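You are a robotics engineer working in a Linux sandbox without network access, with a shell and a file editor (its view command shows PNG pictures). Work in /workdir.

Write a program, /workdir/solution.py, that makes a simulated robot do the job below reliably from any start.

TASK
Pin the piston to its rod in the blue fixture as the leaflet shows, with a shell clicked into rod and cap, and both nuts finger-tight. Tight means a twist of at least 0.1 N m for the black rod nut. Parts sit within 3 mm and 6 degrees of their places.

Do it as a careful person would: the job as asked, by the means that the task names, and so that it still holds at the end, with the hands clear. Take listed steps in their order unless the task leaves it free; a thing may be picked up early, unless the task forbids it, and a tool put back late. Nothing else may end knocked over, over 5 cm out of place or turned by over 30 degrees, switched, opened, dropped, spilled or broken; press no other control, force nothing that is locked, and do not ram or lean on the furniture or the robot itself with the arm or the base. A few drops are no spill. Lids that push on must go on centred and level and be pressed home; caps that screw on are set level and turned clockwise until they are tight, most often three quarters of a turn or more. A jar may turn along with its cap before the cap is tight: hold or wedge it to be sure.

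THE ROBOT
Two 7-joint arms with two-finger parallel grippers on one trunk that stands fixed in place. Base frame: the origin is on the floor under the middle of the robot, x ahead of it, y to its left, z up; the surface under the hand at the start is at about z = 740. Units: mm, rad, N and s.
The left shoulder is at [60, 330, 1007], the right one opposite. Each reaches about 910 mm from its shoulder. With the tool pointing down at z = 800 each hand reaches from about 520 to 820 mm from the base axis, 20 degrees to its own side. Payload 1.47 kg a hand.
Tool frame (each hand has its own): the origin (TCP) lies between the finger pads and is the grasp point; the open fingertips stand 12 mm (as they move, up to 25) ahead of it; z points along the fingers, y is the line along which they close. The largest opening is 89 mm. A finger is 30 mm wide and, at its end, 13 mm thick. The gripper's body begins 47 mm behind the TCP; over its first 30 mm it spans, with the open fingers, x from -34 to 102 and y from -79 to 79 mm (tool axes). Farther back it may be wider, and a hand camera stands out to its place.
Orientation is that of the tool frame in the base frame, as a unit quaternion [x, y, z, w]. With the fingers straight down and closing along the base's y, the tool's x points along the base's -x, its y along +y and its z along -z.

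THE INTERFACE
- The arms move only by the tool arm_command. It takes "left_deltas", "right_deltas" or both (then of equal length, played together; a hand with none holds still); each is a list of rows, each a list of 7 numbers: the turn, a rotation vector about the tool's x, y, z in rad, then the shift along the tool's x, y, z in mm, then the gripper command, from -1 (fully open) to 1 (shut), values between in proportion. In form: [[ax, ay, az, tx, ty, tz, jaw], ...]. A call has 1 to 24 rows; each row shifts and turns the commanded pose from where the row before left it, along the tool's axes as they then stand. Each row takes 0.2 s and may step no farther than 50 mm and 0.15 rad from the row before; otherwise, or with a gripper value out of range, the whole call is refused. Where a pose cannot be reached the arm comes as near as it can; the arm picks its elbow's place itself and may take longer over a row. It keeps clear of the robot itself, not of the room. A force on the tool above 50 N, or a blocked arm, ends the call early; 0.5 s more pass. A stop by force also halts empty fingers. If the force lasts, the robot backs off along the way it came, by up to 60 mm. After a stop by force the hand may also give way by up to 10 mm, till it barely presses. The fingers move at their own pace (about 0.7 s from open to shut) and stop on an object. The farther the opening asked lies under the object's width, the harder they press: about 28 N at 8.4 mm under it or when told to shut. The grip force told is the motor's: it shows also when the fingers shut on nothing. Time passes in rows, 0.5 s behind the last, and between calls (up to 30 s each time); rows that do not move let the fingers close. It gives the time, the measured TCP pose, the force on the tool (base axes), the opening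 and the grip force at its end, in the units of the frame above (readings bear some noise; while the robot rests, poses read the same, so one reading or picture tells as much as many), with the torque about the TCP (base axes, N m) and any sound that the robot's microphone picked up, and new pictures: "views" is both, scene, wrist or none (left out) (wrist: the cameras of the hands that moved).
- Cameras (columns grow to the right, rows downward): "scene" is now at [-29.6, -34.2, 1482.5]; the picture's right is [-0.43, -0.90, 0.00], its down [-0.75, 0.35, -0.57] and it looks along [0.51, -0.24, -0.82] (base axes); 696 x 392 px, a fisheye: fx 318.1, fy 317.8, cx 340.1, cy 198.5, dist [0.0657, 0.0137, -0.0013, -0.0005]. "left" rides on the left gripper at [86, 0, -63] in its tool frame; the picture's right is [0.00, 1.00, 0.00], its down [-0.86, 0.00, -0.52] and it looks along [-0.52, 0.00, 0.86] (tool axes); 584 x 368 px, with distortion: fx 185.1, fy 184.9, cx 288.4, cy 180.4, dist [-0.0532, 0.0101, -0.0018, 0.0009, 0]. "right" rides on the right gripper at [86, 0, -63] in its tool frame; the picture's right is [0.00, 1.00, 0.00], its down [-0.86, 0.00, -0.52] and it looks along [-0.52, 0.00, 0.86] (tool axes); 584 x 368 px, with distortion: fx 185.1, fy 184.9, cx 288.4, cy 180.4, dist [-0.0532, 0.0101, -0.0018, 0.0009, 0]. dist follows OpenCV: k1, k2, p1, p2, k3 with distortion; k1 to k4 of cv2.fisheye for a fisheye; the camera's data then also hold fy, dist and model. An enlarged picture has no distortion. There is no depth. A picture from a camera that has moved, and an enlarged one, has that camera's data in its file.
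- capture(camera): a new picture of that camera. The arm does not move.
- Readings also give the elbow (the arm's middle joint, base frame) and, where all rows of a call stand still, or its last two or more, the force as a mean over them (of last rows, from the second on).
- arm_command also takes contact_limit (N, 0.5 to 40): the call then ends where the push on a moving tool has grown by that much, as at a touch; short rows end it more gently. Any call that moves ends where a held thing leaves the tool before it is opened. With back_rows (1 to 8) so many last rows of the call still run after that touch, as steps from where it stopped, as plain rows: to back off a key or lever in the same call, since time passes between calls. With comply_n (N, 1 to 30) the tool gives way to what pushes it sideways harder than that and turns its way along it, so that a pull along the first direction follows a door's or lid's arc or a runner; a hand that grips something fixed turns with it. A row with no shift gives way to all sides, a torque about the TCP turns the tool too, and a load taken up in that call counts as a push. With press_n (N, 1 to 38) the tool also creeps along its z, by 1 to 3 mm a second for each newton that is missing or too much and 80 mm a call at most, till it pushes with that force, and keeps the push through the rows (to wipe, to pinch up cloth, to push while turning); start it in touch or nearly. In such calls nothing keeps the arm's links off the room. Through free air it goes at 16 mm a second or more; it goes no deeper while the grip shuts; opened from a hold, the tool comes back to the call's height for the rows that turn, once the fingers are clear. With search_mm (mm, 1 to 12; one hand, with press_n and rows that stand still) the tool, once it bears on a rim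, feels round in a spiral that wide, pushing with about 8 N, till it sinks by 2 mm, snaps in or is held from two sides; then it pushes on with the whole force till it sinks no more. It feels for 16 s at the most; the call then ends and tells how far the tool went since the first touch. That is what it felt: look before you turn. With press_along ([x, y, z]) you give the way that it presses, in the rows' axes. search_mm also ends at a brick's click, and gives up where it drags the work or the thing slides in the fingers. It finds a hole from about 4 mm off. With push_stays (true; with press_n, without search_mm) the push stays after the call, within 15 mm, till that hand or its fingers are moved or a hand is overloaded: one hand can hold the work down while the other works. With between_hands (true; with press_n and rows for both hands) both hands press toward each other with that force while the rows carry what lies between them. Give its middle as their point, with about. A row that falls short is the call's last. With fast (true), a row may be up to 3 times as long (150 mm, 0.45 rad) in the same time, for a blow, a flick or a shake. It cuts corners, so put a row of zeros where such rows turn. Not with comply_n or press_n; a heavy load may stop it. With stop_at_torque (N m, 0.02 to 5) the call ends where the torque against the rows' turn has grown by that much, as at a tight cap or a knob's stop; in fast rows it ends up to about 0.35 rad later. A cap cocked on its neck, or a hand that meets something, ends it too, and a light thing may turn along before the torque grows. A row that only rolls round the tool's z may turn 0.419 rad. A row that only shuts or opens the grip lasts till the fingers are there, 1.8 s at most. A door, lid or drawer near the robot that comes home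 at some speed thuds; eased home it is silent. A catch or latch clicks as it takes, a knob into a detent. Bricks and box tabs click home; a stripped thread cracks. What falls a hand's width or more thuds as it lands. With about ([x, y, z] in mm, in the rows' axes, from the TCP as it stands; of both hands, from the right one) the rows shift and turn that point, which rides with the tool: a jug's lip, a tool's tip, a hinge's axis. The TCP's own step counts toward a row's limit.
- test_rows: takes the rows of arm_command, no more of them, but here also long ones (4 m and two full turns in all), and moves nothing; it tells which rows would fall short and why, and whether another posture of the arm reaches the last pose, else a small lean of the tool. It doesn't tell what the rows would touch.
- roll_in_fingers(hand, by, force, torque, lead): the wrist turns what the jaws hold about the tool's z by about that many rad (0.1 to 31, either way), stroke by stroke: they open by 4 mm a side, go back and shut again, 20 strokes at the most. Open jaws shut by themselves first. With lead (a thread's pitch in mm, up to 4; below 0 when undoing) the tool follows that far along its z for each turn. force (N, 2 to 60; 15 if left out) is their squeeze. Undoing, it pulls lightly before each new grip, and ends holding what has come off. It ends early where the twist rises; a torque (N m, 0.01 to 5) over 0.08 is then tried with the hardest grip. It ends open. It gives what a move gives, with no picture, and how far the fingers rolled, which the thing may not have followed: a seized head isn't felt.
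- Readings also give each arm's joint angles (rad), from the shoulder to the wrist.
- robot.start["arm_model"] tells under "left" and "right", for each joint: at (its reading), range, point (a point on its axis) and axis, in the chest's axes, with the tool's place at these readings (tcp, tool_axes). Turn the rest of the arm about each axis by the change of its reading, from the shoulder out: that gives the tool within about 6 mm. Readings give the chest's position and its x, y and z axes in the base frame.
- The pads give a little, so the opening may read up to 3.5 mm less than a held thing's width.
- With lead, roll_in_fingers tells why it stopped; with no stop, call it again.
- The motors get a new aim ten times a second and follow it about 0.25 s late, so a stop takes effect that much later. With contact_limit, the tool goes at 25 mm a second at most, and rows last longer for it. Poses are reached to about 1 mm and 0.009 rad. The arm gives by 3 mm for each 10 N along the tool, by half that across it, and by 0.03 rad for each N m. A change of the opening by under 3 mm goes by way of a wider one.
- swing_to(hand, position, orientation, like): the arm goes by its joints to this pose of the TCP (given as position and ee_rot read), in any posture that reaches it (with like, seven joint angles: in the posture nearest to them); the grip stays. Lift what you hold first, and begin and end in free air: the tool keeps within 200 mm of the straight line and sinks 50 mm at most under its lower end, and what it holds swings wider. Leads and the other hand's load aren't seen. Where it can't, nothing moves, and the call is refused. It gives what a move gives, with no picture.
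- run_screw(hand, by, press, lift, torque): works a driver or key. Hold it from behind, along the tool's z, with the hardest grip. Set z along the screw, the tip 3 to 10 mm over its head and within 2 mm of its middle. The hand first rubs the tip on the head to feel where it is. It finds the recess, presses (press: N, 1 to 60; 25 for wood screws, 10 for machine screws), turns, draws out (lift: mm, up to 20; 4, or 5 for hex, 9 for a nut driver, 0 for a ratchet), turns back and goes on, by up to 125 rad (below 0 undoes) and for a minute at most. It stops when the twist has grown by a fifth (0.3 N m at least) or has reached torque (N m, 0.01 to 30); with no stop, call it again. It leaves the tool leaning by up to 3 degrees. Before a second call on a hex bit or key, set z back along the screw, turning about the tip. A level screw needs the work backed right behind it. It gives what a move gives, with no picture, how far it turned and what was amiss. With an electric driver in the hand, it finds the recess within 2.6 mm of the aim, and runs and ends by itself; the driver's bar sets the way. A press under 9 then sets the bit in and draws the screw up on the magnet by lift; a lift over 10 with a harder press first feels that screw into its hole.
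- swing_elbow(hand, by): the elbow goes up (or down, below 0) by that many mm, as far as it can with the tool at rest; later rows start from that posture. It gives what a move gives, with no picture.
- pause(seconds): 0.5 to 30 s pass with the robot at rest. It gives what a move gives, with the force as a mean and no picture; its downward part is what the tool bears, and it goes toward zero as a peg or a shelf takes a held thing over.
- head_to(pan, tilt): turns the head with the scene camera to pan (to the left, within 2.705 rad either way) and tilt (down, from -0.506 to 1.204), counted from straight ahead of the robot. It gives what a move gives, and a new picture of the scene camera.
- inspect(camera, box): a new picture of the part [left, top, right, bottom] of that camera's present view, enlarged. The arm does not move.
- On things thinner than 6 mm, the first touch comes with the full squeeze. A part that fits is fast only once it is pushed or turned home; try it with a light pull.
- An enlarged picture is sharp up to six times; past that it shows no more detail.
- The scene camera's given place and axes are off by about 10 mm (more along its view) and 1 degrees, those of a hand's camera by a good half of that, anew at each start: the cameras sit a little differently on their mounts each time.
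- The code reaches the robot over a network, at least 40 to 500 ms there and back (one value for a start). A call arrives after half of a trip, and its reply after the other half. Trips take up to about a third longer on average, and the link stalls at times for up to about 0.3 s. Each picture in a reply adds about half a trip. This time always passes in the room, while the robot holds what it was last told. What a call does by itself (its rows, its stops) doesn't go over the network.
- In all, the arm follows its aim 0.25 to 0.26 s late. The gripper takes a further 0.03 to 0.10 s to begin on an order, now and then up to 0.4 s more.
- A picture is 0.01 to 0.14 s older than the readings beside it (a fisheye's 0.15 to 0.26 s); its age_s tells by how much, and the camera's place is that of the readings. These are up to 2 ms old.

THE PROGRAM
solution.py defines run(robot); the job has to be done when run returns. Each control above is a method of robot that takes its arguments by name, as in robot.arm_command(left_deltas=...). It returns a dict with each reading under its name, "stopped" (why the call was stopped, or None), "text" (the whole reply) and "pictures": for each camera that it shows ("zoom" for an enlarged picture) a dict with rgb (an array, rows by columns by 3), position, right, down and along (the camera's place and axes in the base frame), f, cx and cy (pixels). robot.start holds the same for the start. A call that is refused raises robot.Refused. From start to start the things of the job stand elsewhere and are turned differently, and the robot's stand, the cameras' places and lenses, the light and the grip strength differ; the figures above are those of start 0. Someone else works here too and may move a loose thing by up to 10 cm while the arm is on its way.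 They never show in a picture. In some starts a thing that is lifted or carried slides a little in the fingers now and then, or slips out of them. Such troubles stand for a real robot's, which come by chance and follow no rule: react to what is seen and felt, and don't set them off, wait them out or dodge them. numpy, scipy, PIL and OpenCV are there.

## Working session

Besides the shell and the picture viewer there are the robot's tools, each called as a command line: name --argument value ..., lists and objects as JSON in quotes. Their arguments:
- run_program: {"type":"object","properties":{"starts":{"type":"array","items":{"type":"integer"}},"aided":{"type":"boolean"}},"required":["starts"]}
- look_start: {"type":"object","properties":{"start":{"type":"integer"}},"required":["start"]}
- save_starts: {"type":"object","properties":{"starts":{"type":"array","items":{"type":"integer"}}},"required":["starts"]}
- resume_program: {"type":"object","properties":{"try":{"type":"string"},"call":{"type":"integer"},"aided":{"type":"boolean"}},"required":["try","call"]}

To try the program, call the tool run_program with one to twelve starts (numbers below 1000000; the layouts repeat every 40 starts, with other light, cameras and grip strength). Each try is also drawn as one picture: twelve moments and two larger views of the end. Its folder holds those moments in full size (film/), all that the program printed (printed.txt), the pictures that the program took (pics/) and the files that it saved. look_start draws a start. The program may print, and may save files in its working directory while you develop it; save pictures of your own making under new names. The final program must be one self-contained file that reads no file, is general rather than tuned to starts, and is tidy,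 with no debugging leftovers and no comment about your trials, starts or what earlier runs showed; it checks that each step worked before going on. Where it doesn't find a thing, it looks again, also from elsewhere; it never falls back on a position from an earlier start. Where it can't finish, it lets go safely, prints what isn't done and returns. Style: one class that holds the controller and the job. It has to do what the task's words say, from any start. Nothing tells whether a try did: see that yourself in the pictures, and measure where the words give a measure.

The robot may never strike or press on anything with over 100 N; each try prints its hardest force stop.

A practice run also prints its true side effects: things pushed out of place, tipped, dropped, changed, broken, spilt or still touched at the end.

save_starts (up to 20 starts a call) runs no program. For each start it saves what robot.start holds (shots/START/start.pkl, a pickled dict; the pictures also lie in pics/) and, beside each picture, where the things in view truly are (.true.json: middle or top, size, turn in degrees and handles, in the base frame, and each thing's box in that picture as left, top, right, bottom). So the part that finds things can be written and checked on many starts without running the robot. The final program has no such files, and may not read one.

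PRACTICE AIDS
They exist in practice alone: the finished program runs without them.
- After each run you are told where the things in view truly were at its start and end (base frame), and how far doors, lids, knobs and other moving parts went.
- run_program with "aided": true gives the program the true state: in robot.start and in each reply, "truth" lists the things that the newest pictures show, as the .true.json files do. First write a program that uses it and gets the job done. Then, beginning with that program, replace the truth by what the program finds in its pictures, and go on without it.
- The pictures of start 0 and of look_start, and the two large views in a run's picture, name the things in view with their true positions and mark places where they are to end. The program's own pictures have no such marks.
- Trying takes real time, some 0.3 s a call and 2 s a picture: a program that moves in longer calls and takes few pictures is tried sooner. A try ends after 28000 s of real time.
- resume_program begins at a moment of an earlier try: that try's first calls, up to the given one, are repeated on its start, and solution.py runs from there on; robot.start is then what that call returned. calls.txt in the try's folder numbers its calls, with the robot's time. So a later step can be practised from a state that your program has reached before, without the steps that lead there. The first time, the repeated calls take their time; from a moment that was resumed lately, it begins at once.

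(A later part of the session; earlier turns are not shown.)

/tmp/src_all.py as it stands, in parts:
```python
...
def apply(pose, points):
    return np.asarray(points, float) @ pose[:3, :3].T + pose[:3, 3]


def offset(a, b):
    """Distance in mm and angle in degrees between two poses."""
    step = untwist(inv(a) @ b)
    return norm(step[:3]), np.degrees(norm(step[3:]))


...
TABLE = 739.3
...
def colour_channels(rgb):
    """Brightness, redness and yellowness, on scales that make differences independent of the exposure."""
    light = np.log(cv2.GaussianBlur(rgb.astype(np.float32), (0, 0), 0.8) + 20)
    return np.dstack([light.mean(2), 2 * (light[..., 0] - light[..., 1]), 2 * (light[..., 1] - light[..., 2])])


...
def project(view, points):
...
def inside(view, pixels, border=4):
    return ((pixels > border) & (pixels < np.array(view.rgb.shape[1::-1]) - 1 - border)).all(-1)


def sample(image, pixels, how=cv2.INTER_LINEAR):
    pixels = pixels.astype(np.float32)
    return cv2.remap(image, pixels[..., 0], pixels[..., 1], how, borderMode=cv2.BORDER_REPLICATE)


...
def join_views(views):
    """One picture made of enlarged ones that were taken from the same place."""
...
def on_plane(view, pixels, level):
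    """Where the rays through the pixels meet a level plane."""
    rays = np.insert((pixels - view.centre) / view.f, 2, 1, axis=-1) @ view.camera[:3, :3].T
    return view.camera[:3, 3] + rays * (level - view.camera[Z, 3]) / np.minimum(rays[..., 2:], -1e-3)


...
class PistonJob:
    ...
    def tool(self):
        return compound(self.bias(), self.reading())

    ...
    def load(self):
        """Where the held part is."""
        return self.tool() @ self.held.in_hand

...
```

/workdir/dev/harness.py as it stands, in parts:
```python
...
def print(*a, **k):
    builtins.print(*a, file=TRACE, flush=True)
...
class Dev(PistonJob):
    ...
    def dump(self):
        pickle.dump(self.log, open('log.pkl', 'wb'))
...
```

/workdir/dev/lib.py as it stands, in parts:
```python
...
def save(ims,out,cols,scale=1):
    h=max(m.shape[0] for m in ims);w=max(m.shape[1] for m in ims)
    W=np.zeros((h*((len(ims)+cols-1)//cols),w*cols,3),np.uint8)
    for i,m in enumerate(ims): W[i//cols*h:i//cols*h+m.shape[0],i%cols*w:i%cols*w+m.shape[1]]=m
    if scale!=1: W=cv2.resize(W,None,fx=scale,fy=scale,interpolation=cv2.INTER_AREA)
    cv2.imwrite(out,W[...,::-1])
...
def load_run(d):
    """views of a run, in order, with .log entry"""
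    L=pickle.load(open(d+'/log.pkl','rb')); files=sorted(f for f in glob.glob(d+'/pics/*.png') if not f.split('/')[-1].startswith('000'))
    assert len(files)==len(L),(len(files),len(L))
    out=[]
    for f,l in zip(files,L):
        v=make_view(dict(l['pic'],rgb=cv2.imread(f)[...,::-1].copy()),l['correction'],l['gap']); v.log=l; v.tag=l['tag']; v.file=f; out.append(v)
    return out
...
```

View /tmp/v.png

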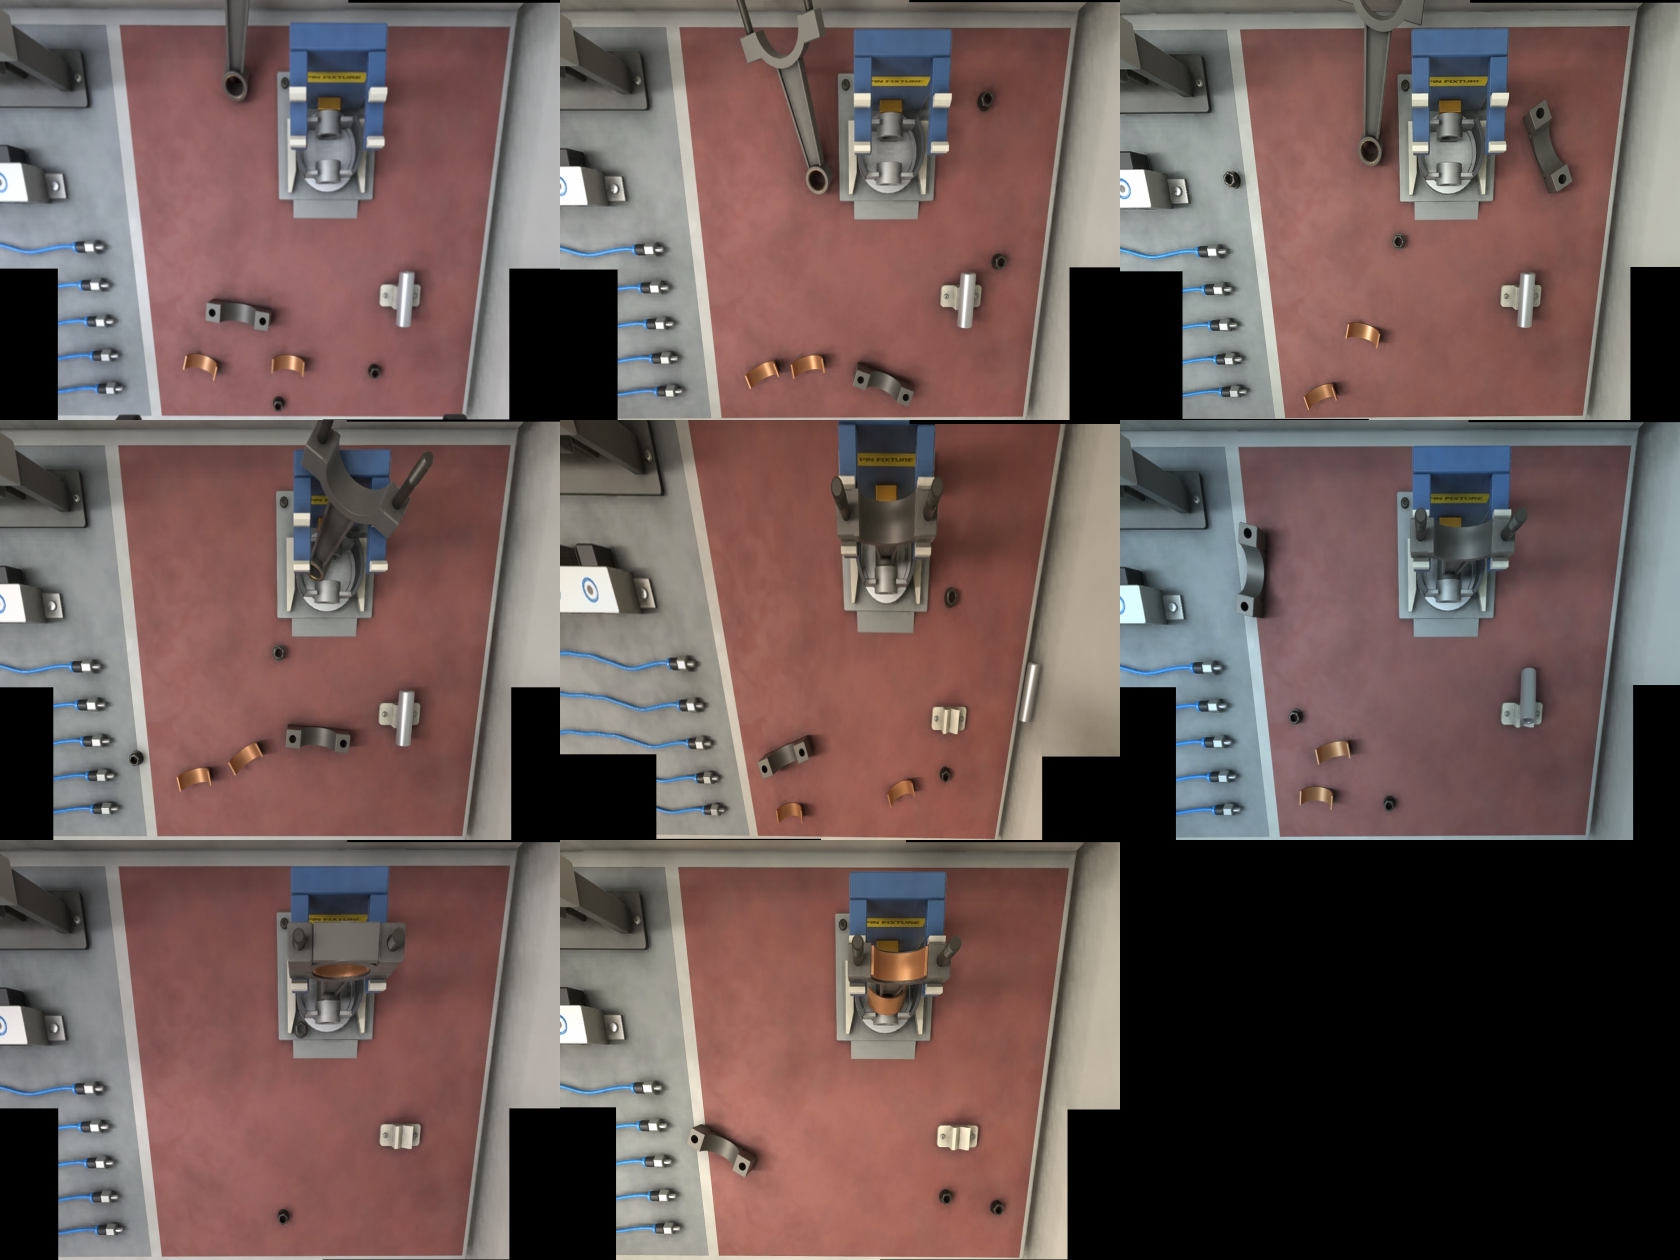

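```bash
cd /workdir && cat > dev/cases.py <<'E'
exec(open('/workdir/dev/lib.py').read())
import os
def surveys(run):
    V=load_run('runs/'+run); out=[]; i=0
    while i<len(V):
        if V[i].tag=='over' and i+3<len(V) and all(v.tag=='over' for v in V[i:i+4]): out.append(V[i:i+4]); i+=4
        else: i+=1
    return out
CASES=(('028_start3',132,'rod'),('028_start17',135,'rod'),('028_start18',141,'rod'),('028_start14',257,'rod'),('028_start10',363,'pin'),('028_start34',193,'pin'),('028_start33',427,'nut'),('028_start6',560,'shell'),('027_start16',282,'rod'))
def case(k):
    f=f'/tmp/case{k}.pkl'
    if not os.path.exists(f):
        run,n,name=CASES[k]; S=surveys(run); b=S[0][0].log['bench']
        home=lambda s: norm(apply(inv(b),s[0].tool[:3,3])[:2]-(-130,30))<60
        before=[s for s in S if s[-1].log['n']<n and home(s)][-1]; after=[s for s in S if s[0].log['n']>n][:5]
        J=[join_views(s) for s in [before]+after]
        for j in J: j.channels=None
        pickle.dump((J,name),open(f,'wb'))
    J,name=pickle.load(open(f,'rb'))
    for j in J: j.channels=colour_channels(j.rgb)
    return J,name
E
cat > /tmp/a6.py <<'E'
exec(open('/workdir/dev/cases.py').read())
def changes(before, now, level):
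    pixels = np.dstack(np.indices(now.rgb.shape[:2])[::-1])
    there = project(before, on_plane(now, pixels, level + 40))
    old, box = sample(before.channels, there), np.ones((5, 5))
    old += np.median(now.channels - old, (0, 1))
    excess = np.maximum(now.channels - cv2.dilate(old, box), cv2.erode(old, box) - now.channels).max(2)
    known = cv2.erode((sample(before.rgb, there).any(2) & now.rgb.any(2) & inside(before, there)).astype(np.uint8), np.ones((9, 9)))
    return excess*known
ims=[]
for k in range(9):
    J,name=case(k); print(k,name,[j.log['n'] for j in J],offset(J[0].camera,J[1].camera))
    e=changes(J[0],J[1],TABLE); im=J[1].rgb.copy()//2; im[e>.08]=(0,0,255); im[e>.13]=(0,255,0); im[e>.25]=(255,255,0)
    ims.append(cv2.resize(im,(500,340),interpolation=cv2.INTER_AREA))
save(ims,'/tmp/v.png',3)
E
grep -n "slipped" runs/028_start17/trace.txt runs/028_start6/trace.txt | head; grep -B1 "slipped" runs/028_start17/trace.txt runs/028_start6/trace.txt | grep thud | cut -c1-150; python3 /tmp/a6.py
```

```text
runs/028_start17/trace.txt:132:Trouble: the rod has slipped.
runs/028_start17/trace.txt:169:Trouble: the rod has slipped.
runs/028_start6/trace.txt:142:Trouble: the piston has slipped.
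runs/028_start6/trace.txt:252:Trouble: the rod has slipped.
runs/028_start6/trace.txt:323:Trouble: the rod has slipped.
runs/028_start6/trace.txt:364:Trouble: the rod has slipped.
runs/028_start17/trace.txt-  [107] t194 swing n0  at [-19.27 179.97 144.95] F[ 0.7 -0.3  0.1] M[ 0.03  0.01 -0.04] gap 78.4 dq 0.03 q [ 0.93  0.49 -0.
0 rod [110, 142, 148, 156, 164, 170] (np.float64(3.3030361487167625), np.float64(0.45908565443995564))
1 rod [88, 145, 153, 161, 167, 173] (np.float64(76.85909325506388), np.float64(10.22627256966294))
2 rod [116, 152, 160, 168, 174, 180] (np.float64(78.86946104212797), np.float64(9.953721659531322))
3 rod [232, 272, 280, 286, 293, 300] (np.float64(0.8626930223624535), np.float64(0.32179671716740943))
4 pin [348, 369, 375, 381, 387, 393] (np.float64(1.904156833196746), np.float64(0.3056522717397263))
5 pin [173, 207, 213, 219, 225, 231] (np.float64(1.5074156587145071), np.float64(0.2660006135670314))
6 nut [406, 435, 442, 449, 456, 498] (np.float64(2.2373817477784996), np.float64(0.5108637618646309))
7 shell [506, 571, 579, 587, 593, 600] (np.float64(0.6562306215621438), np.float64(0.2999832981857826))
8 rod [261, 292, 299, 306, 312, 318] (np.float64(4.489860516114347), np.float64(0.3152699313412352))
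```

View /tmp/v.png

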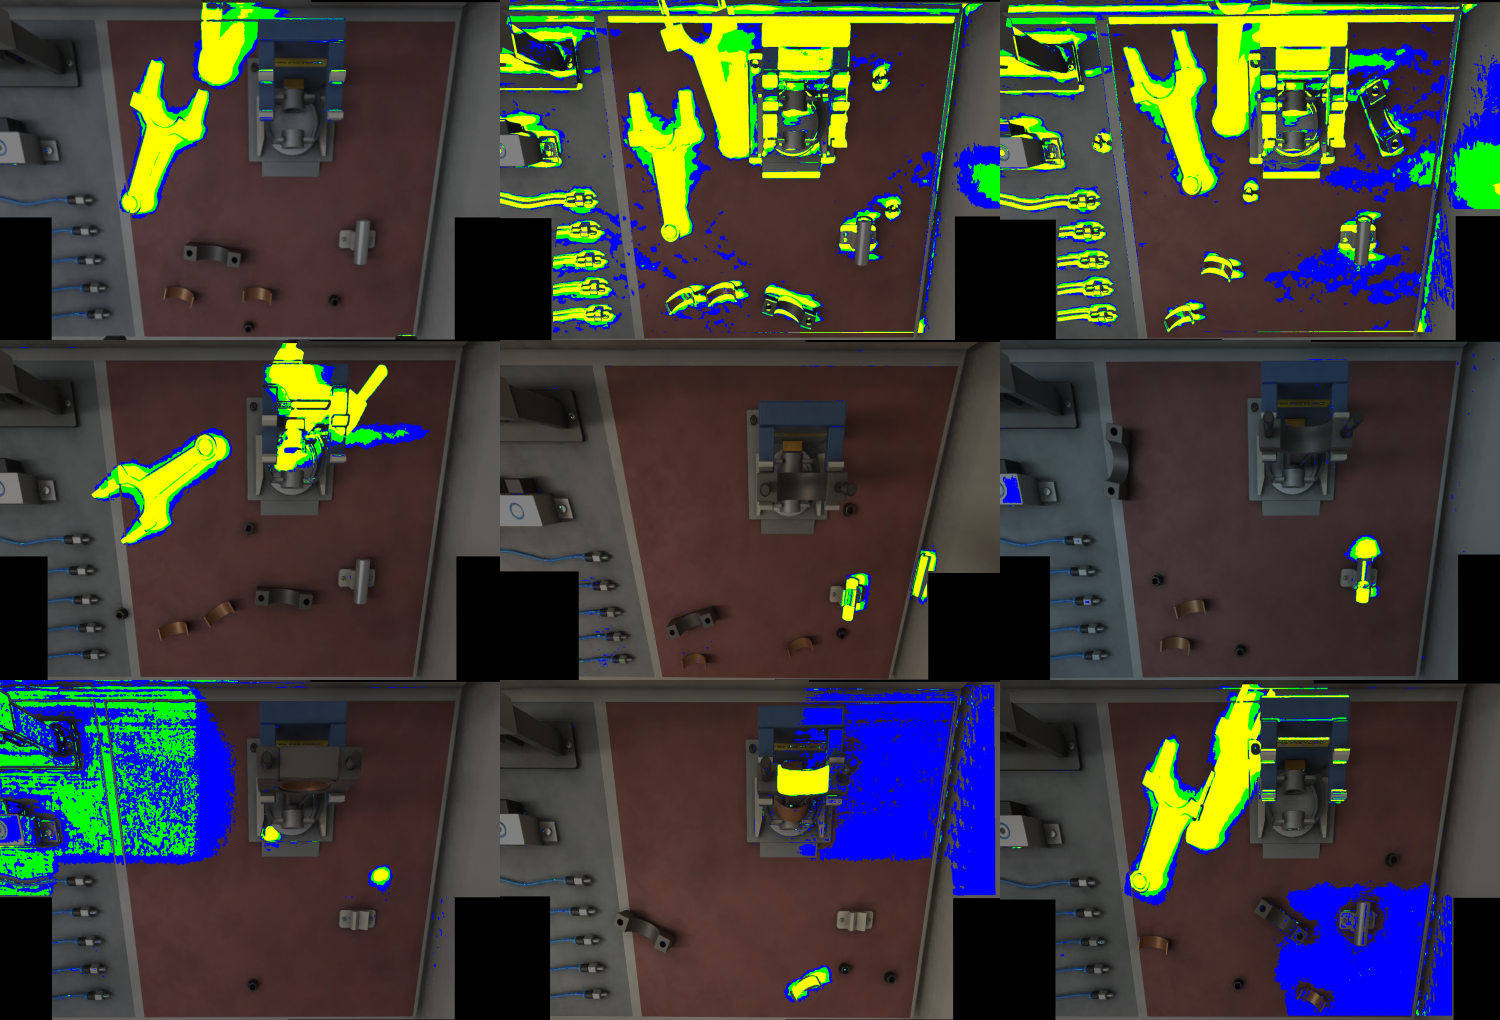

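```bash
cd /workdir && ls src dev && wc -l src/*.py && cat src/a_geometry.py src/b_models.py
```

```text
dev:
armview.py
b1.py
b2.py
b3.py
base.py
build.py
bundle.py
cases.py
dimfit.py
drops.sh
e1.py
e2.py
e3.py
e4.py
ed.py
f1.py
f2.py
f3.py
f4.py
f5.py
f6.py
f7.py
fake.py
fix.pkl
fix2.pkl
geo.py
harness.py
he17.pkl
inhand.py
k1.py
k2.py
kin.py
lib.py
models.py
mont.py
o_all.py
o_room.py
off.py
p_all.py
parts.pkl
plib.py
refusals.pkl
room.txt
seg.sh
state.py
sum.sh
t_all.py
t_collect.py
t_creep.py
t_drop.py
t_fold.py
t_nut.py
t_prec.py
t_ref.py
t_swing.py
tr.sh
tri.py
v4.py
why.py

src:
a_geometry.py
b_models.py
c_vision.py
d_arm.py
e_job.py
f_handling.py
g_steps.py
h_whole.py
z_run.py
   236 src/a_geometry.py
   258 src/b_models.py
   268 src/c_vision.py
   111 src/d_arm.py
   438 src/e_job.py
   297 src/f_handling.py
   255 src/g_steps.py
    49 src/h_whole.py
     4 src/z_run.py
  1916 total
"""Pins the piston to its rod in the blue fixture, clicks in both shells, fits the cap and tightens the nuts.

The right arm does the work. Its camera is calibrated on the fixture and on its own fingers, parts are located by
fitting the edges of their models to enlarged pictures, and every grip and way is checked against a box model of
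the bench. Poses are 4 x 4 matrices; lengths are in mm.
"""
from functools import lru_cache
from types import SimpleNamespace as Record

import cv2
import numpy as np
from numpy.linalg import inv, norm
from scipy.spatial.transform import Rotation

X, Y, Z = 0, 1, 2


# ---------------------------------------------------------------- poses

def frame(position=(0, 0, 0), axes=np.eye(3)):
    pose = np.eye(4)
    pose[:3, :3], pose[:3, 3] = axes, position
    return pose


def squared(position, axes):
    """The pose with these x, y and z axes, made exactly square."""
    return frame(position, Rotation.from_matrix(np.transpose(axes)).as_matrix())


def shift(x=0, y=0, z=0):
    return frame((x, y, z))


def twist(step):
    return frame(step[:3], Rotation.from_rotvec(step[3:]).as_matrix())


def untwist(pose):
    return np.r_[pose[:3, 3], Rotation.from_matrix(pose[:3, :3]).as_rotvec()]


def compound(step, pose):
    """The pose shifted, and turned about its own origin, by a step that is given in the outer axes."""
    return frame(pose[:3, 3] + step[:3], twist(step)[:3, :3] @ pose[:3, :3])


def turn(axis, degrees):
    return twist(np.eye(6)[3 + axis] * np.radians(degrees))


def apply(pose, points):
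    return np.asarray(points, float) @ pose[:3, :3].T + pose[:3, 3]


def offset(a, b):
    """Distance in mm and angle in degrees between two poses."""
    step = untwist(inv(a) @ b)
    return norm(step[:3]), np.degrees(norm(step[3:]))


def hand_axes(azimuth, tilt):
    """Tool pointing down with its camera toward the azimuth, then tilted to point that way."""
    return turn(Z, azimuth) @ turn(Y, -tilt) @ turn(X, 180)


def densify(ways, step, angle=0.12):
    """Fills ways (count x corners x 4 x 4) with poses no farther apart than step and angle."""
    poses = [ways[:, 0]]
    for a, b in zip(ways.swapaxes(0, 1)[:-1], ways.swapaxes(0, 1)[1:]):
        slide = b[:, :3, 3] - a[:, :3, 3]
        spin = Rotation.from_matrix(a[:, :3, :3].swapaxes(1, 2) @ b[:, :3, :3]).as_rotvec()
        count = int(max(norm(slide, axis=1).max() / step, norm(spin, axis=1).max() / angle)) + 1
        for share in np.arange(1, count + 1) / count:
            pose = a.copy()
            pose[:, :3, :3] = a[:, :3, :3] @ Rotation.from_rotvec(share * spin).as_matrix()
            pose[:, :3, 3] += share * slide
            poses.append(pose)
    return np.stack(poses, 1)


# ---------------------------------------------------------------- boxes, for keeping clear of things

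def block(x0, x1, y0, y1, z0, z1, pose=np.eye(4), margin=0):
    low, high = np.array([x0, y0, z0], float), np.array([x1, y1, z1], float)
    return pose @ frame((low + high) / 2), abs(high - low) / 2 + margin


def block_pair(x0, x1, y0, y1, z0, z1, margin=0):
    return [block(x0, x1, side * y0, side * y1, z0, z1, margin=margin) for side in (1, -1)]


def blocks(items):
    return Record(pose=np.array([pose for pose, _ in items]), half=np.array([half for _, half in items]))


def gather(placed):
    """One set of boxes from (boxes, pose) pairs."""
    return Record(pose=np.concatenate([pose @ boxes.pose for boxes, pose in placed]),
                  half=np.concatenate([boxes.half for boxes, _ in placed]))


def point_distance(points, boxes):
    """Distance of every point (... x 3) from every box (last axis of the result)."""
    axes = boxes.pose[:, :3, :3]
    local = points @ axes.transpose(1, 0, 2).reshape(3, -1) - (boxes.pose[:, None, :3, 3] @ axes).ravel()
    beyond = np.maximum(abs(local) - boxes.half.ravel(), 0).reshape(*points.shape[:-1], -1, 3)
    return np.sqrt(np.einsum('...i,...i', beyond, beyond))


def separation(pose_a, half_a, pose_b, half_b):
    """Widest gap between paired boxes along any separating axis; negative where they overlap."""
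    axes_a = pose_a[:, :3, :3].swapaxes(1, 2)
    rotation = axes_a @ pose_b[:, :3, :3]
    centre = (axes_a @ (pose_b[:, :3, 3] - pose_a[:, :3, 3])[..., None])
    own, other = np.broadcast_to(np.eye(3), rotation.shape), rotation.swapaxes(1, 2)
    axes = np.concatenate([own, other, np.cross(own[:, :, None], other[:, None]).reshape(-1, 9, 3)], 1)
    length = norm(axes, axis=2)
    gaps = (abs(axes @ centre) - abs(axes) @ half_a[..., None] - abs(axes @ rotation) @ half_b[..., None])[..., 0]
    return np.where(length > 1e-3, gaps / np.maximum(length, 1e-3), -np.inf).max(1)


def clearance(poses, moving, fixed, far=20.0):
    """Least gap (up to far) between the moving boxes, put at each of the poses, and the fixed ones."""
    flat = poses.reshape(-1, 4, 4)
    least = np.full(len(flat), float(far))
    for first in range(0, len(flat), 500):
        placed = flat[first:first + 500, None] @ moving.pose
        reach = norm(moving.half, axis=1)[:, None] + far
        which, a, b = np.nonzero(point_distance(placed[..., :3, 3], fixed) < reach)
        gaps = separation(placed[which, a], moving.half[a], fixed.pose[b], fixed.half[b])
        np.minimum.at(least, first + which, gaps)
    return least.reshape(poses.shape[:-2])


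# ---------------------------------------------------------------- meshes, for finding things in pictures

def loft(rings, closed=False):
    """Skin over equally long rings of points; open ends get lids."""
    rings = np.asarray(rings, float)
    count, size = rings.shape[:2]
    faces = []
    for i in range(count if closed else count - 1):
        for j in range(size):
            a, b = i * size + j, i * size + (j + 1) % size
            c, d = (i + 1) % count * size + (j + 1) % size, (i + 1) % count * size + j
            faces += [(a, b, c), (a, c, d)]
    if not closed:
        last = (count - 1) * size
        for j in range(1, size - 1):
            faces += [(0, j + 1, j), (last, last + j, last + j + 1)]
    points, faces = rings.reshape(-1, 3), np.array(faces)
    return points, faces if np.linalg.det(points[faces]).sum() > 0 else faces[:, ::-1]


def prism(outline, axis, low, high):
    return loft([np.insert(np.array(outline, float), axis, level, axis=1) for level in (low, high)])


def cuboid(x0, x1, y0, y1, z0, z1):
    return prism([(x0, y0), (x1, y0), (x1, y1), (x0, y1)], Z, z0, z1)


def lathe(profile, axis, centre=(0, 0), arc=None, count=24):
    """A closed (radius, height) profile turned about an axis."""
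    radius, height = np.array(profile, float).T
    angles = np.linspace(*np.radians(arc), count + 1) if arc else np.arange(count) * 2 * np.pi / count
    return loft([np.insert(np.outer(radius, (np.cos(a), np.sin(a))) + centre, axis, height, axis=1)
                 for a in angles], closed=not arc)


def tube(inner, outer, low, high, axis, centre=(0, 0), arc=None, count=24):
    return lathe([(inner, low), (outer, low), (outer, high), (inner, high)], axis, centre, arc, count)


def post(profile, centre=(0, 0), count=16):
    """An upright solid with the given (radius, height) sections."""
    angles = np.arange(count) * 2 * np.pi / count
    circle = np.c_[np.cos(angles), np.sin(angles)]
    return loft([np.insert(radius * circle + centre, Z, height, axis=1) for radius, height in profile])


def band(pairs, half_width):
    """A solid between pairs of (y, z) points, reaching half_width to both sides along x."""
    return loft([[(-half_width, *a), (half_width, *a), (half_width, *b), (-half_width, *b)] for a, b in pairs])


def mirrored(pieces, axis):
    flip = np.where(np.arange(3) == axis, -1.0, 1.0)
    return pieces + [(points * flip, faces[:, ::-1]) for points, faces in pieces]


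def mesh(pieces):
    """Joins pieces and lists their edges, each with the two faces that meet in it."""
    starts = np.cumsum([0] + [len(points) for points, _ in pieces])
    points = np.concatenate([points for points, _ in pieces])
    faces = np.concatenate([faces + start for (_, faces), start in zip(pieces, starts)])
    normals = np.cross(points[faces[:, 1]] - points[faces[:, 0]], points[faces[:, 2]] - points[faces[:, 0]])
    normals /= np.maximum(norm(normals, axis=1), 1e-9)[:, None]
    sides = np.concatenate([faces[:, [0, 1]], faces[:, [1, 2]], faces[:, [2, 0]]])
    order = np.argsort(sides.min(1) * len(points) + sides.max(1), kind='stable')
    edges, meeting = sides[order][::2], (order % len(faces)).reshape(-1, 2)
    bend = (normals[meeting[:, 0]] * normals[meeting[:, 1]]).sum(1)
    keep = bend < 0.9999
    return Record(points=points, faces=faces, normals=normals, edges=edges[keep], meeting=meeting[keep],
                  sharp=bend[keep] < 0.8, level=(normals * points[faces[:, 0]]).sum(1))


def hidden(shape, eye, points):
    """Which of the points the shape hides from the eye."""
    corners = shape.points[shape.faces[shape.normals @ eye > shape.level + 1e-3]] - eye
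    sides = np.cross(corners[:, [1, 2, 0]], corners[:, [2, 0, 1]])
    sides /= np.minimum((sides[:, 0] * corners[:, 0]).sum(1), -1e-6)[:, None, None]
    rays = (points - eye).T.astype(np.float32)
    a, b, c = (sides[:, i].astype(np.float32) @ rays for i in range(3))
    return ((np.minimum(np.minimum(a, b), c) > 0) & (a + b + c > 1 + 0.4 / norm(rays, axis=0))).any(0)


def outline(shape, pose, eye, step, screens=()):
    """Points and directions along the edges that the eye sees past the screens, which are (shape, pose) pairs."""
    local_eye = apply(inv(pose), eye)
    first, second = (shape.normals @ local_eye > shape.level)[shape.meeting].T
    edges = shape.edges[(first != second) | (shape.sharp & first)]
    start = shape.points[edges[:, 0]]
    span = shape.points[edges[:, 1]] - start
    length = norm(span, axis=1)
    count = (length / step + np.arange(len(edges)) * 0.618 % 1).astype(int)
    which = np.repeat(np.arange(len(edges)), count)
    share = (np.arange(len(which)) - (np.cumsum(count) - count)[which] + 0.5) / count[which]
    points = apply(pose, start[which] + share[:, None] * span[which])
    directions = span[which] / length[which, None] @ pose[:3, :3].T
    for screen, place in [(shape, pose), *screens]:
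        back = inv(place)
        seen = ~hidden(screen, apply(back, eye), apply(back, points))
        points, directions = points[seen], directions[seen]
    return points, directions


# ---------------------------------------------------------------- the hand

CAMERA = shift(86, 0, -63) @ turn(Y, -31.231) @ turn(Z, 90)
WIDEST = 89.0


def fingertip(gap):
    """How far the fingertips stand ahead of the TCP at this opening."""
    return np.sqrt(54.7 ** 2 - (gap / 2 - 9.2) ** 2) - 30.1


@lru_cache(maxsize=None)
def hand_boxes(gap):
    y, tip = gap / 2, fingertip(gap)
    return blocks([
        *block_pair(-15.3, 15.3, y, y + 7.1, tip - 42, tip),
        *block_pair(-8, 8, y + 6, y + 14, tip - 42, tip - 7),
        *block_pair(-15, 15, y + 3, y + 19, tip - 47, tip - 37, margin=1),
        *block_pair(-15, 15, y + 3, y + 28, tip - 64, tip - 47, margin=2),
        *block_pair(-8, 8, 52, 79, -85, -38, margin=3),
        block(-22, 22, -54, 54, -75, -45, margin=3), block(-30, 30, -54, 54, -110, -75, margin=3),
        block(-36, 36, -54, 54, -150, -110, margin=3),
        block(-57, -30, -16, 16, -122, -80, margin=4),
        block(-14, 14, -16, 16, -28, 2, frame((83.5, 0, -70)) @ turn(Y, -38), margin=5),
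        block(-6, 6, -6, 6, -70, 0, frame((88, 0, -88)) @ turn(Y, 54), margin=4)])


@lru_cache(maxsize=64)
def finger_shapes(gap):
    """The finger plates, to be seen, and all of the hand that can hide things from its camera."""
    y, tip = gap / 2, fingertip(gap)

    def plate(half, back, short, corner, y0, y1):
        end = tip - short
        return prism([(-half, tip - back), (half, tip - back), (half, end - corner), (half - corner, end),
                      (corner - half, end), (-half, end - corner)], Y, y + y0, y + y1)

    plates = mirrored([plate(15.7, 39.4, 0, 2.2, 2.15, 7.15), plate(14.63, 38.3, 1.1, 1.9, 0.16, 2.15),
                       plate(7.5, 39.4, 7.2, 4, 7.15, 14.1)], Y)
    links = mirrored([cuboid(-16, 16, y + 1, y + 30, tip - 66, tip - 35), cuboid(-9, 9, 50, 80, -85, -37)], Y)
    links.append(cuboid(-24, 24, -56, 56, -80, -43))
    around = mirrored([cuboid(-16.1, 16.1, y - 0.2, y + 7.7, tip - 42, tip + 0.4),
                       cuboid(-8.5, 8.5, y + 6, y + 14.6, tip - 42, tip - 6.7)], Y)
    return Record(plates=mesh(plates), links=mesh(links), whole=mesh(around + links))


# ---------------------------------------------------------------- the bench, in the fixture's frame
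# Its origin lies on the table under the assembled rod; x runs along the pin, toward the upright.

TABLE = 739.3
MAT = (-285, 110, -204, 235)
HOLDER = shift(-140, -100.5)
PISTON_SEAT, PIN_SEAT, ROD_SEAT = shift(0.8, 0, 3.6), shift(1.5, 0, 31.4), shift(z=153.3)
ROD_LENGTH, STUD_SPREAD, STUD_LENGTH, CAP_HEIGHT = 122.0, 32.0, 40.9, 26.5
PITCH, THREAD = 1.25, 8.4   # a nut slips onto its stud until it is so far above the cap

FIXTURE = Record(
    shape=mesh([
        *mirrored([cuboid(-16.7, 39.7, 24.2, 37.6, 126.25, 135.45),
                   *mirrored([prism([(10.5, 135.45), (17.15, 135.45), (17.15, 143.5), (13.35, 143.5), (10.5, 139.45)],
                                    Y, 25, 38.1)], X),
                   prism([(-35.9, 42), (-16.2, 36.55), (30, 36.55), (30, 46.2), (-35.9, 46.2)], Z, 3.2, 13)], Y),
        cuboid(-41.2, 72, -58.2, 58.2, 0, 3.2), prism([(-60.15, 0), (-41.2, 0), (-41.2, 3.2)], Y, -40.3, 40.3),
        cuboid(39.7, 55.2, -37.6, 37.6, 3.2, 135.45), cuboid(29.75, 39.7, -11.7, 11.7, 23.1, 42.6),
        cuboid(39.6, 39.7, -30.2, 30.2, 79.4, 100.05)]),
    boxes=blocks([block(-60.5, 72.5, -58.5, 58.5, 0, 3.3), block(39.7, 55.5, -38, 38, 0, 135.5),
                  block(29.5, 40, -12, 12, 23, 45), *block_pair(-17, 40, 24, 38, 126, 135.5),
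                  *block_pair(-17.3, 17.3, 24, 38, 135, 143.5), *block_pair(-36.5, 30, 36.5, 46.5, 0, 12.8)]))

PIN_HOLDER = Record(
    shape=mesh([cuboid(-12, 12, -26, 26, 0, 5), cuboid(-12, 12, -9.5, 9.5, 5, 24.7)]),
    boxes=blocks([block(-12, 12, -26, 26, 0, 8), block(-12, 12, -10.5, 10.5, 0, 24.7)]))

SURROUNDINGS = blocks([
    block(-297, 400, -400, 900, -100, 0),                                  # table
    block(-900, 600, -400, -227, -100, 900),                               # side wall
    block(121, 400, -400, 900, 0, 85),                                     # ledge
    block(0, 100, -400, 900, -20, 500, shift(128, 0, 85) @ turn(Y, 35)),   # leaflets
    block(41, 125, 278, 900, 0, 118), block(-52, 6, 337, 900, 0, 50),      # next station
    block(-48, -16, 318, 340, 0, 8), block(-292, -78, 277, 900, 0, 16)])


# ---------------------------------------------------------------- the parts
# In each part's frame x runs along its bore (the nut's runs along z) and z points up as it stands in the fixture;
# cap and shell are drawn hollow side up.

def grips(closing, width, centre, tilts, depths, cost=0.0, name=''):
    """Grips that close along an axis on a centre, tilted about that axis, with the tips so deep past the centre."""
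    found = []
    for tilt in tilts:
        for rank, depth in enumerate(depths):
            for side in (0, 180):
                pose = (frame(centre) @ closing @ hand_axes(0, tilt) @ turn(Z, side)
                        @ shift(z=depth - fingertip(width)))
                found.append(Record(pose=pose, width=width, opening=min(WIDEST, width + 11.0),
                                    cost=cost + 0.4 * rank, name=name))
    return found


def corner_grips(closing, width, point, tilts, cost, ahead=8):
    """Tilted grips for things that lie low: the lower corners of the fingertips come down beside the point."""
    found = []
    for tilt in tilts:
        along = ahead * np.cos(np.radians(tilt)) * np.sign(tilt), 0, 15 * abs(np.sin(np.radians(tilt)))
        found += grips(closing, width, point + apply(closing, along), (tilt,), (0,), cost)
    return found


def turned_back(rest, offered):
    """Grips that were laid out for a part resting another way up, in the part's own frame."""
    return [Record(**{**vars(grip), 'pose': inv(rest) @ grip.pose}) for grip in offered]


def resting(shape, rotation, height=0):
    """The pose in which the shape, turned this way, has its lowest point at that height."""
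    return shift(z=height - apply(rotation, shape.points)[:, Z].min()) @ rotation


def part_kind(pieces, boxes, rests, offered, falls=(), symmetry=(0, 180), colour='steel', spots=4):
    """A kind of part, with those of the offered grips for which the hand stays clear of the part itself.

    rests are the ways in which it can be laid down, the right one first; falls are others in which it may land.
    """
    boxes = blocks(boxes)
    fitting = [grip for grip in offered
               if clearance(grip.pose @ np.array([shift(z=-back) for back in (0, 20, 40)]),
                            hand_boxes(grip.opening), boxes).min() > 1]
    shape = mesh(pieces)
    low, high = shape.points.min(0), shape.points.max(0)
    return Record(shape=shape, boxes=boxes, grips=fitting, symmetry=np.array([turn(Z, a) for a in symmetry]),
                  rests=[resting(shape, rest) for rest in rests], falls=[resting(shape, fall) for fall in falls],
                  middle=(low + high) / 2, size=norm(high - low), colour=colour, spots=spots)


def joined(kind, other, pose):
    """The kind of part that results when another is fixed to it in that pose."""
    shape = mesh([(kind.shape.points, kind.shape.faces), (apply(pose, other.shape.points), other.shape.faces)])
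    boxes = gather([(kind.boxes, np.eye(4)), (other.boxes, pose)])
    return Record(**{**vars(kind), 'shape': shape, 'boxes': boxes, 'colour': 'both'})


def headings(kind, rest, step):
    """The turns about the vertical that give a part, resting this way, all of its different poses."""
    span = 360 / len(kind.symmetry) if abs(rest[Z, Z]) > 0.9 else 360
    return np.linspace(0, span, int(np.ceil(span / step)), endpoint=False)


def settled(kind, pose, level):
    """The pose set exactly flat on a level surface, if the part rests on that."""
    up = pose[Z, :3].round()
    if norm(up - pose[Z, :3]) > 0.15 or abs(apply(pose, kind.shape.points)[:, Z].min() - level) > 4:
        return pose
    return resting(kind.shape, pose @ twist(np.r_[0, 0, 0, np.cross(up, pose[Z, :3])]), level)


ALONG_X, ALONG_Y = turn(Z, 90), np.eye(4)
UPRIGHT, ON_FACE, OVERTURNED, ON_SIDE = np.eye(4), turn(Y, 90), turn(Y, 180), turn(X, 103)
ALL_ROUND = range(-180, 180, 10)


def piston_kind():
    crown = lathe([(0.1, 0), (36, 0), (36, 15.65), (28.85, 15.65), (28.85, 11.15), (0.1, 11.15)], Z, count=36)
    skirts = mirrored([tube(32.2, 36, 15.65, 49.4, Z, arc=(48.2, 131.8), count=10)], Y)
    bosses = mirrored([tube(9.45, 14.5, 10.8, 28.9, X, (0, 27.6)),
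                       *mirrored([cuboid(19.6, 23.25, 11, 26, 11.15, 43.5)], Y)], X)
    boxes = [block(-36, 36, -9.7, 9.7, 0, 16, turn(Z, a)) for a in range(0, 180, 30)]
    boxes += [block(-24, 24, -36, 36, 16, 49.5), block(-30.5, 30.5, -14.5, 14.5, 16, 42.5)]
    offered = grips(ALONG_Y, 72, (0, 0, 34), ALL_ROUND, (13, 9), name='skirts')
    for angle in (-30, -15, 15, 30):
        offered += grips(turn(Z, angle), 72, (0, 0, 34), range(-45, 46, 15), (18, 12), cost=1.5)
    for angle in range(45, 136, 15):
        offered += grips(turn(Z, angle), 72, (0, 0, 10), (-30, -15, 0, 15, 30), (3, -2), cost=2.5)
    for grip in offered:
        grip.opening = 87.0
    return part_kind([crown, *skirts, *bosses], boxes, [UPRIGHT], offered)


def rod_kind():
    def arc(radius, angle):
        return radius * np.cos(angle), -radius * np.sin(angle)

    corner = np.arcsin(17.6 / 29)
    pairs = [((22, 0), (39.7, 0)), (arc(22, corner / 3), (39.7, -17.6)), (arc(22, corner * 2 / 3), (31, -17.6))]
    pairs += [(arc(22, a), arc(29, a)) for a in np.linspace(corner, np.pi / 2, 6)]
    pairs += [((-a[0], a[1]), (-b[0], b[1])) for a, b in pairs[-2::-1]]
    stud = post([(3.6, 0), (3.6, STUD_LENGTH - 1), (2.8, STUD_LENGTH)], (0, STUD_SPREAD), 12)
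    pieces = [band(pairs, 9.65), tube(9.6, 13.55, -9.4, 9.4, X, (0, -122), count=20), *mirrored([stud], Y),
              prism([(-13.2, -23), (13.2, -23), (8.2, -116), (-8.2, -116)], X, -6.1, 6.1)]
    boxes = [*block_pair(-10, 10, 22, 40, -18, 0), block(-10, 10, -22, 22, -29, -21),
             block(-6.7, 6.7, -12.7, 12.7, -109, -29), block(-9.5, 9.5, -13.5, 13.5, -135.5, -108.5),
             *block_pair(-4, 4, 28, 36, 0, STUD_LENGTH)]
    offered = grips(ALONG_Y, 80, (0, 0, -9), [s * t for t in range(40, 145, 5) for s in (1, -1)], (8, 4, 1),
                    name='ends')
    offered += grips(ALONG_Y, 23, (0, 0, -52), [s * t for t in range(30, 160, 10) for s in (1, -1)], (8, 4, 0),
                     cost=0.5)
    offered += grips(ALONG_X, 12.2, (0, 0, -52), range(46, 107, 15), (8,), cost=2.5)
    return part_kind(pieces, boxes, [ON_FACE], offered, falls=[turn(X, -76)])


def cap_kind():
    bore = [(22 * np.cos(a), -22 * np.sin(a)) for a in np.linspace(0, np.pi, 17)]
    pairs = [((y, z), (y, -28.15 if abs(y) < 21.9 else -CAP_HEIGHT)) for y, z in [(39.4, 0), *bore, (-39.4, 0)]]
    holes = [post([(4.4, z - 0.05), (4.4, z + 0.05)], (0, STUD_SPREAD)) for z in (0, -CAP_HEIGHT)]
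    boxes = [*block_pair(-10, 10, 22, 40, -CAP_HEIGHT, 0), block(-10, 10, -22, 22, -29, -21)]
    offered = grips(ALONG_Y, 80, (0, 0, -11), range(-70, 71, 10), (9, 4, 0))
    offered += grips(ALONG_Y, 80, (0, 0, -18), range(80, 281, 10), (9, 4, 0))
    offered += grips(ALONG_X, 20, (0, 0, -20), (-20, 0, 20), (7, 2), cost=0.5)
    offered += corner_grips(ALONG_X, 20, (0, 28, -23), range(-60, 61, 10), 2)
    offered += grips(ALONG_X, 20, (0, 0, -20), (160, 180, 200), (10, 5))
    return part_kind([band(pairs, 10), *mirrored(holes, Y)], boxes, [UPRIGHT, ON_FACE, OVERTURNED], offered, spots=6)


def shell_kind():
    offered = grips(ALONG_X, 17, (0, 0, -20.4), (0,), (0,), name='edges')
    offered += corner_grips(ALONG_X, 17, (0, 0, -20.4), (15, 30, 45), 1)
    offered += grips(ALONG_Y, 43, (0, 0, -3), range(-45, 46, 15), (7, 3), cost=2.5)
    offered += turned_back(ON_FACE, corner_grips(ALONG_Y, 43, (0, 0, -5), range(-70, 71, 10), 2.5, ahead=12))
    offered += grips(ALONG_X, 17, (0, 0, -20.4), range(120, 241, 10), (4,), cost=2.5)
    return part_kind([tube(19.7, 21.62, -8.45, 8.45, X, arc=(181, 359), count=20)],
                     [block(-8.5, 8.5, -21.7, 21.7, -21.7, 0)], [UPRIGHT, ON_FACE, OVERTURNED], offered, colour='copper')


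def pin_kind():
    body = lathe([(5.8, -28.2), (7.8, -28.2), (9, -27), (9, 27), (7.8, 28.2), (5.8, 28.2)], X)
    offered = grips(ALONG_Y, 18, (0, 0, 0), (-30, 0, 30), (7, 2, -1), cost=1)
    offered += corner_grips(ALONG_X, 56.4, (0, 0, -5), range(0, 51, 5), 1.5)
    for tilt in range(10, 65, 5):
        for aside in (8, 12):
            centre = apply(shift(-18) @ hand_axes(0, tilt), (-aside, 0, 0))
            offered += grips(ALONG_Y, 18, centre, (tilt,), (4,), name='end')
    return part_kind([body], [block(-28, 28, -9, 9, -9, 9)], [UPRIGHT], offered)


def pin_pushes():
    """Ways of pushing the pin's near end with a corner of the shut fingertips."""
    return [Record(pose=shift(-28, 0, -1) @ hand_axes(0, tilt) @ shift(-14.3, 0, 0.7 - fingertip(0)) @ turn(Z, side),
                   width=0.0, opening=0.0, cost=abs(tilt - 40) / 20) for tilt in range(20, 65, 5) for side in (0, 180)]


def shell_presses():
    """Ways of pressing the shut fingertips into the shell's hollow."""
    return [Record(pose=shift(z=-13.3) @ hand_axes(azimuth, 0) @ shift(z=-fingertip(0)), width=0.0, opening=0.0,
                   cost=0.0) for azimuth in (90, -90)]


def nut_kind():
    pieces = [post([(8.4, 0), (8.4, 2.1)], count=20), post([(7.42, 2.1), (7.42, 10.55)], count=6),
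              post([(4.4, 10.5), (4.4, 10.6)]), post([(4.4, -0.05), (4.4, 0.05)])]
    offered = []
    for angle in range(-24, 25, 8):
        offered += grips(turn(Z, angle), 13, (0, 0, 4.5), (0,), (0,), cost=abs(angle) / 10, name='flats')
        offered += corner_grips(turn(Z, angle), 13, (0, 0, 2.5), range(15, 61, 9), 1 + abs(angle) / 10)
    for rest, point in ((ON_SIDE, (0, -1, -5.5)), (OVERTURNED, (0, 0, -8))):
        offered += turned_back(rest, corner_grips(ALONG_X, 16.8, point, range(-45, 46, 15), 2.5, ahead=11))
    return part_kind(pieces, [block(-8.5, 8.5, -8.5, 8.5, 0, 2.2), block(-7.5, 7.5, -7, 7, 0, 10.5)],
                     [UPRIGHT, OVERTURNED, ON_SIDE], offered, symmetry=range(0, 360, 60), spots=12)
```

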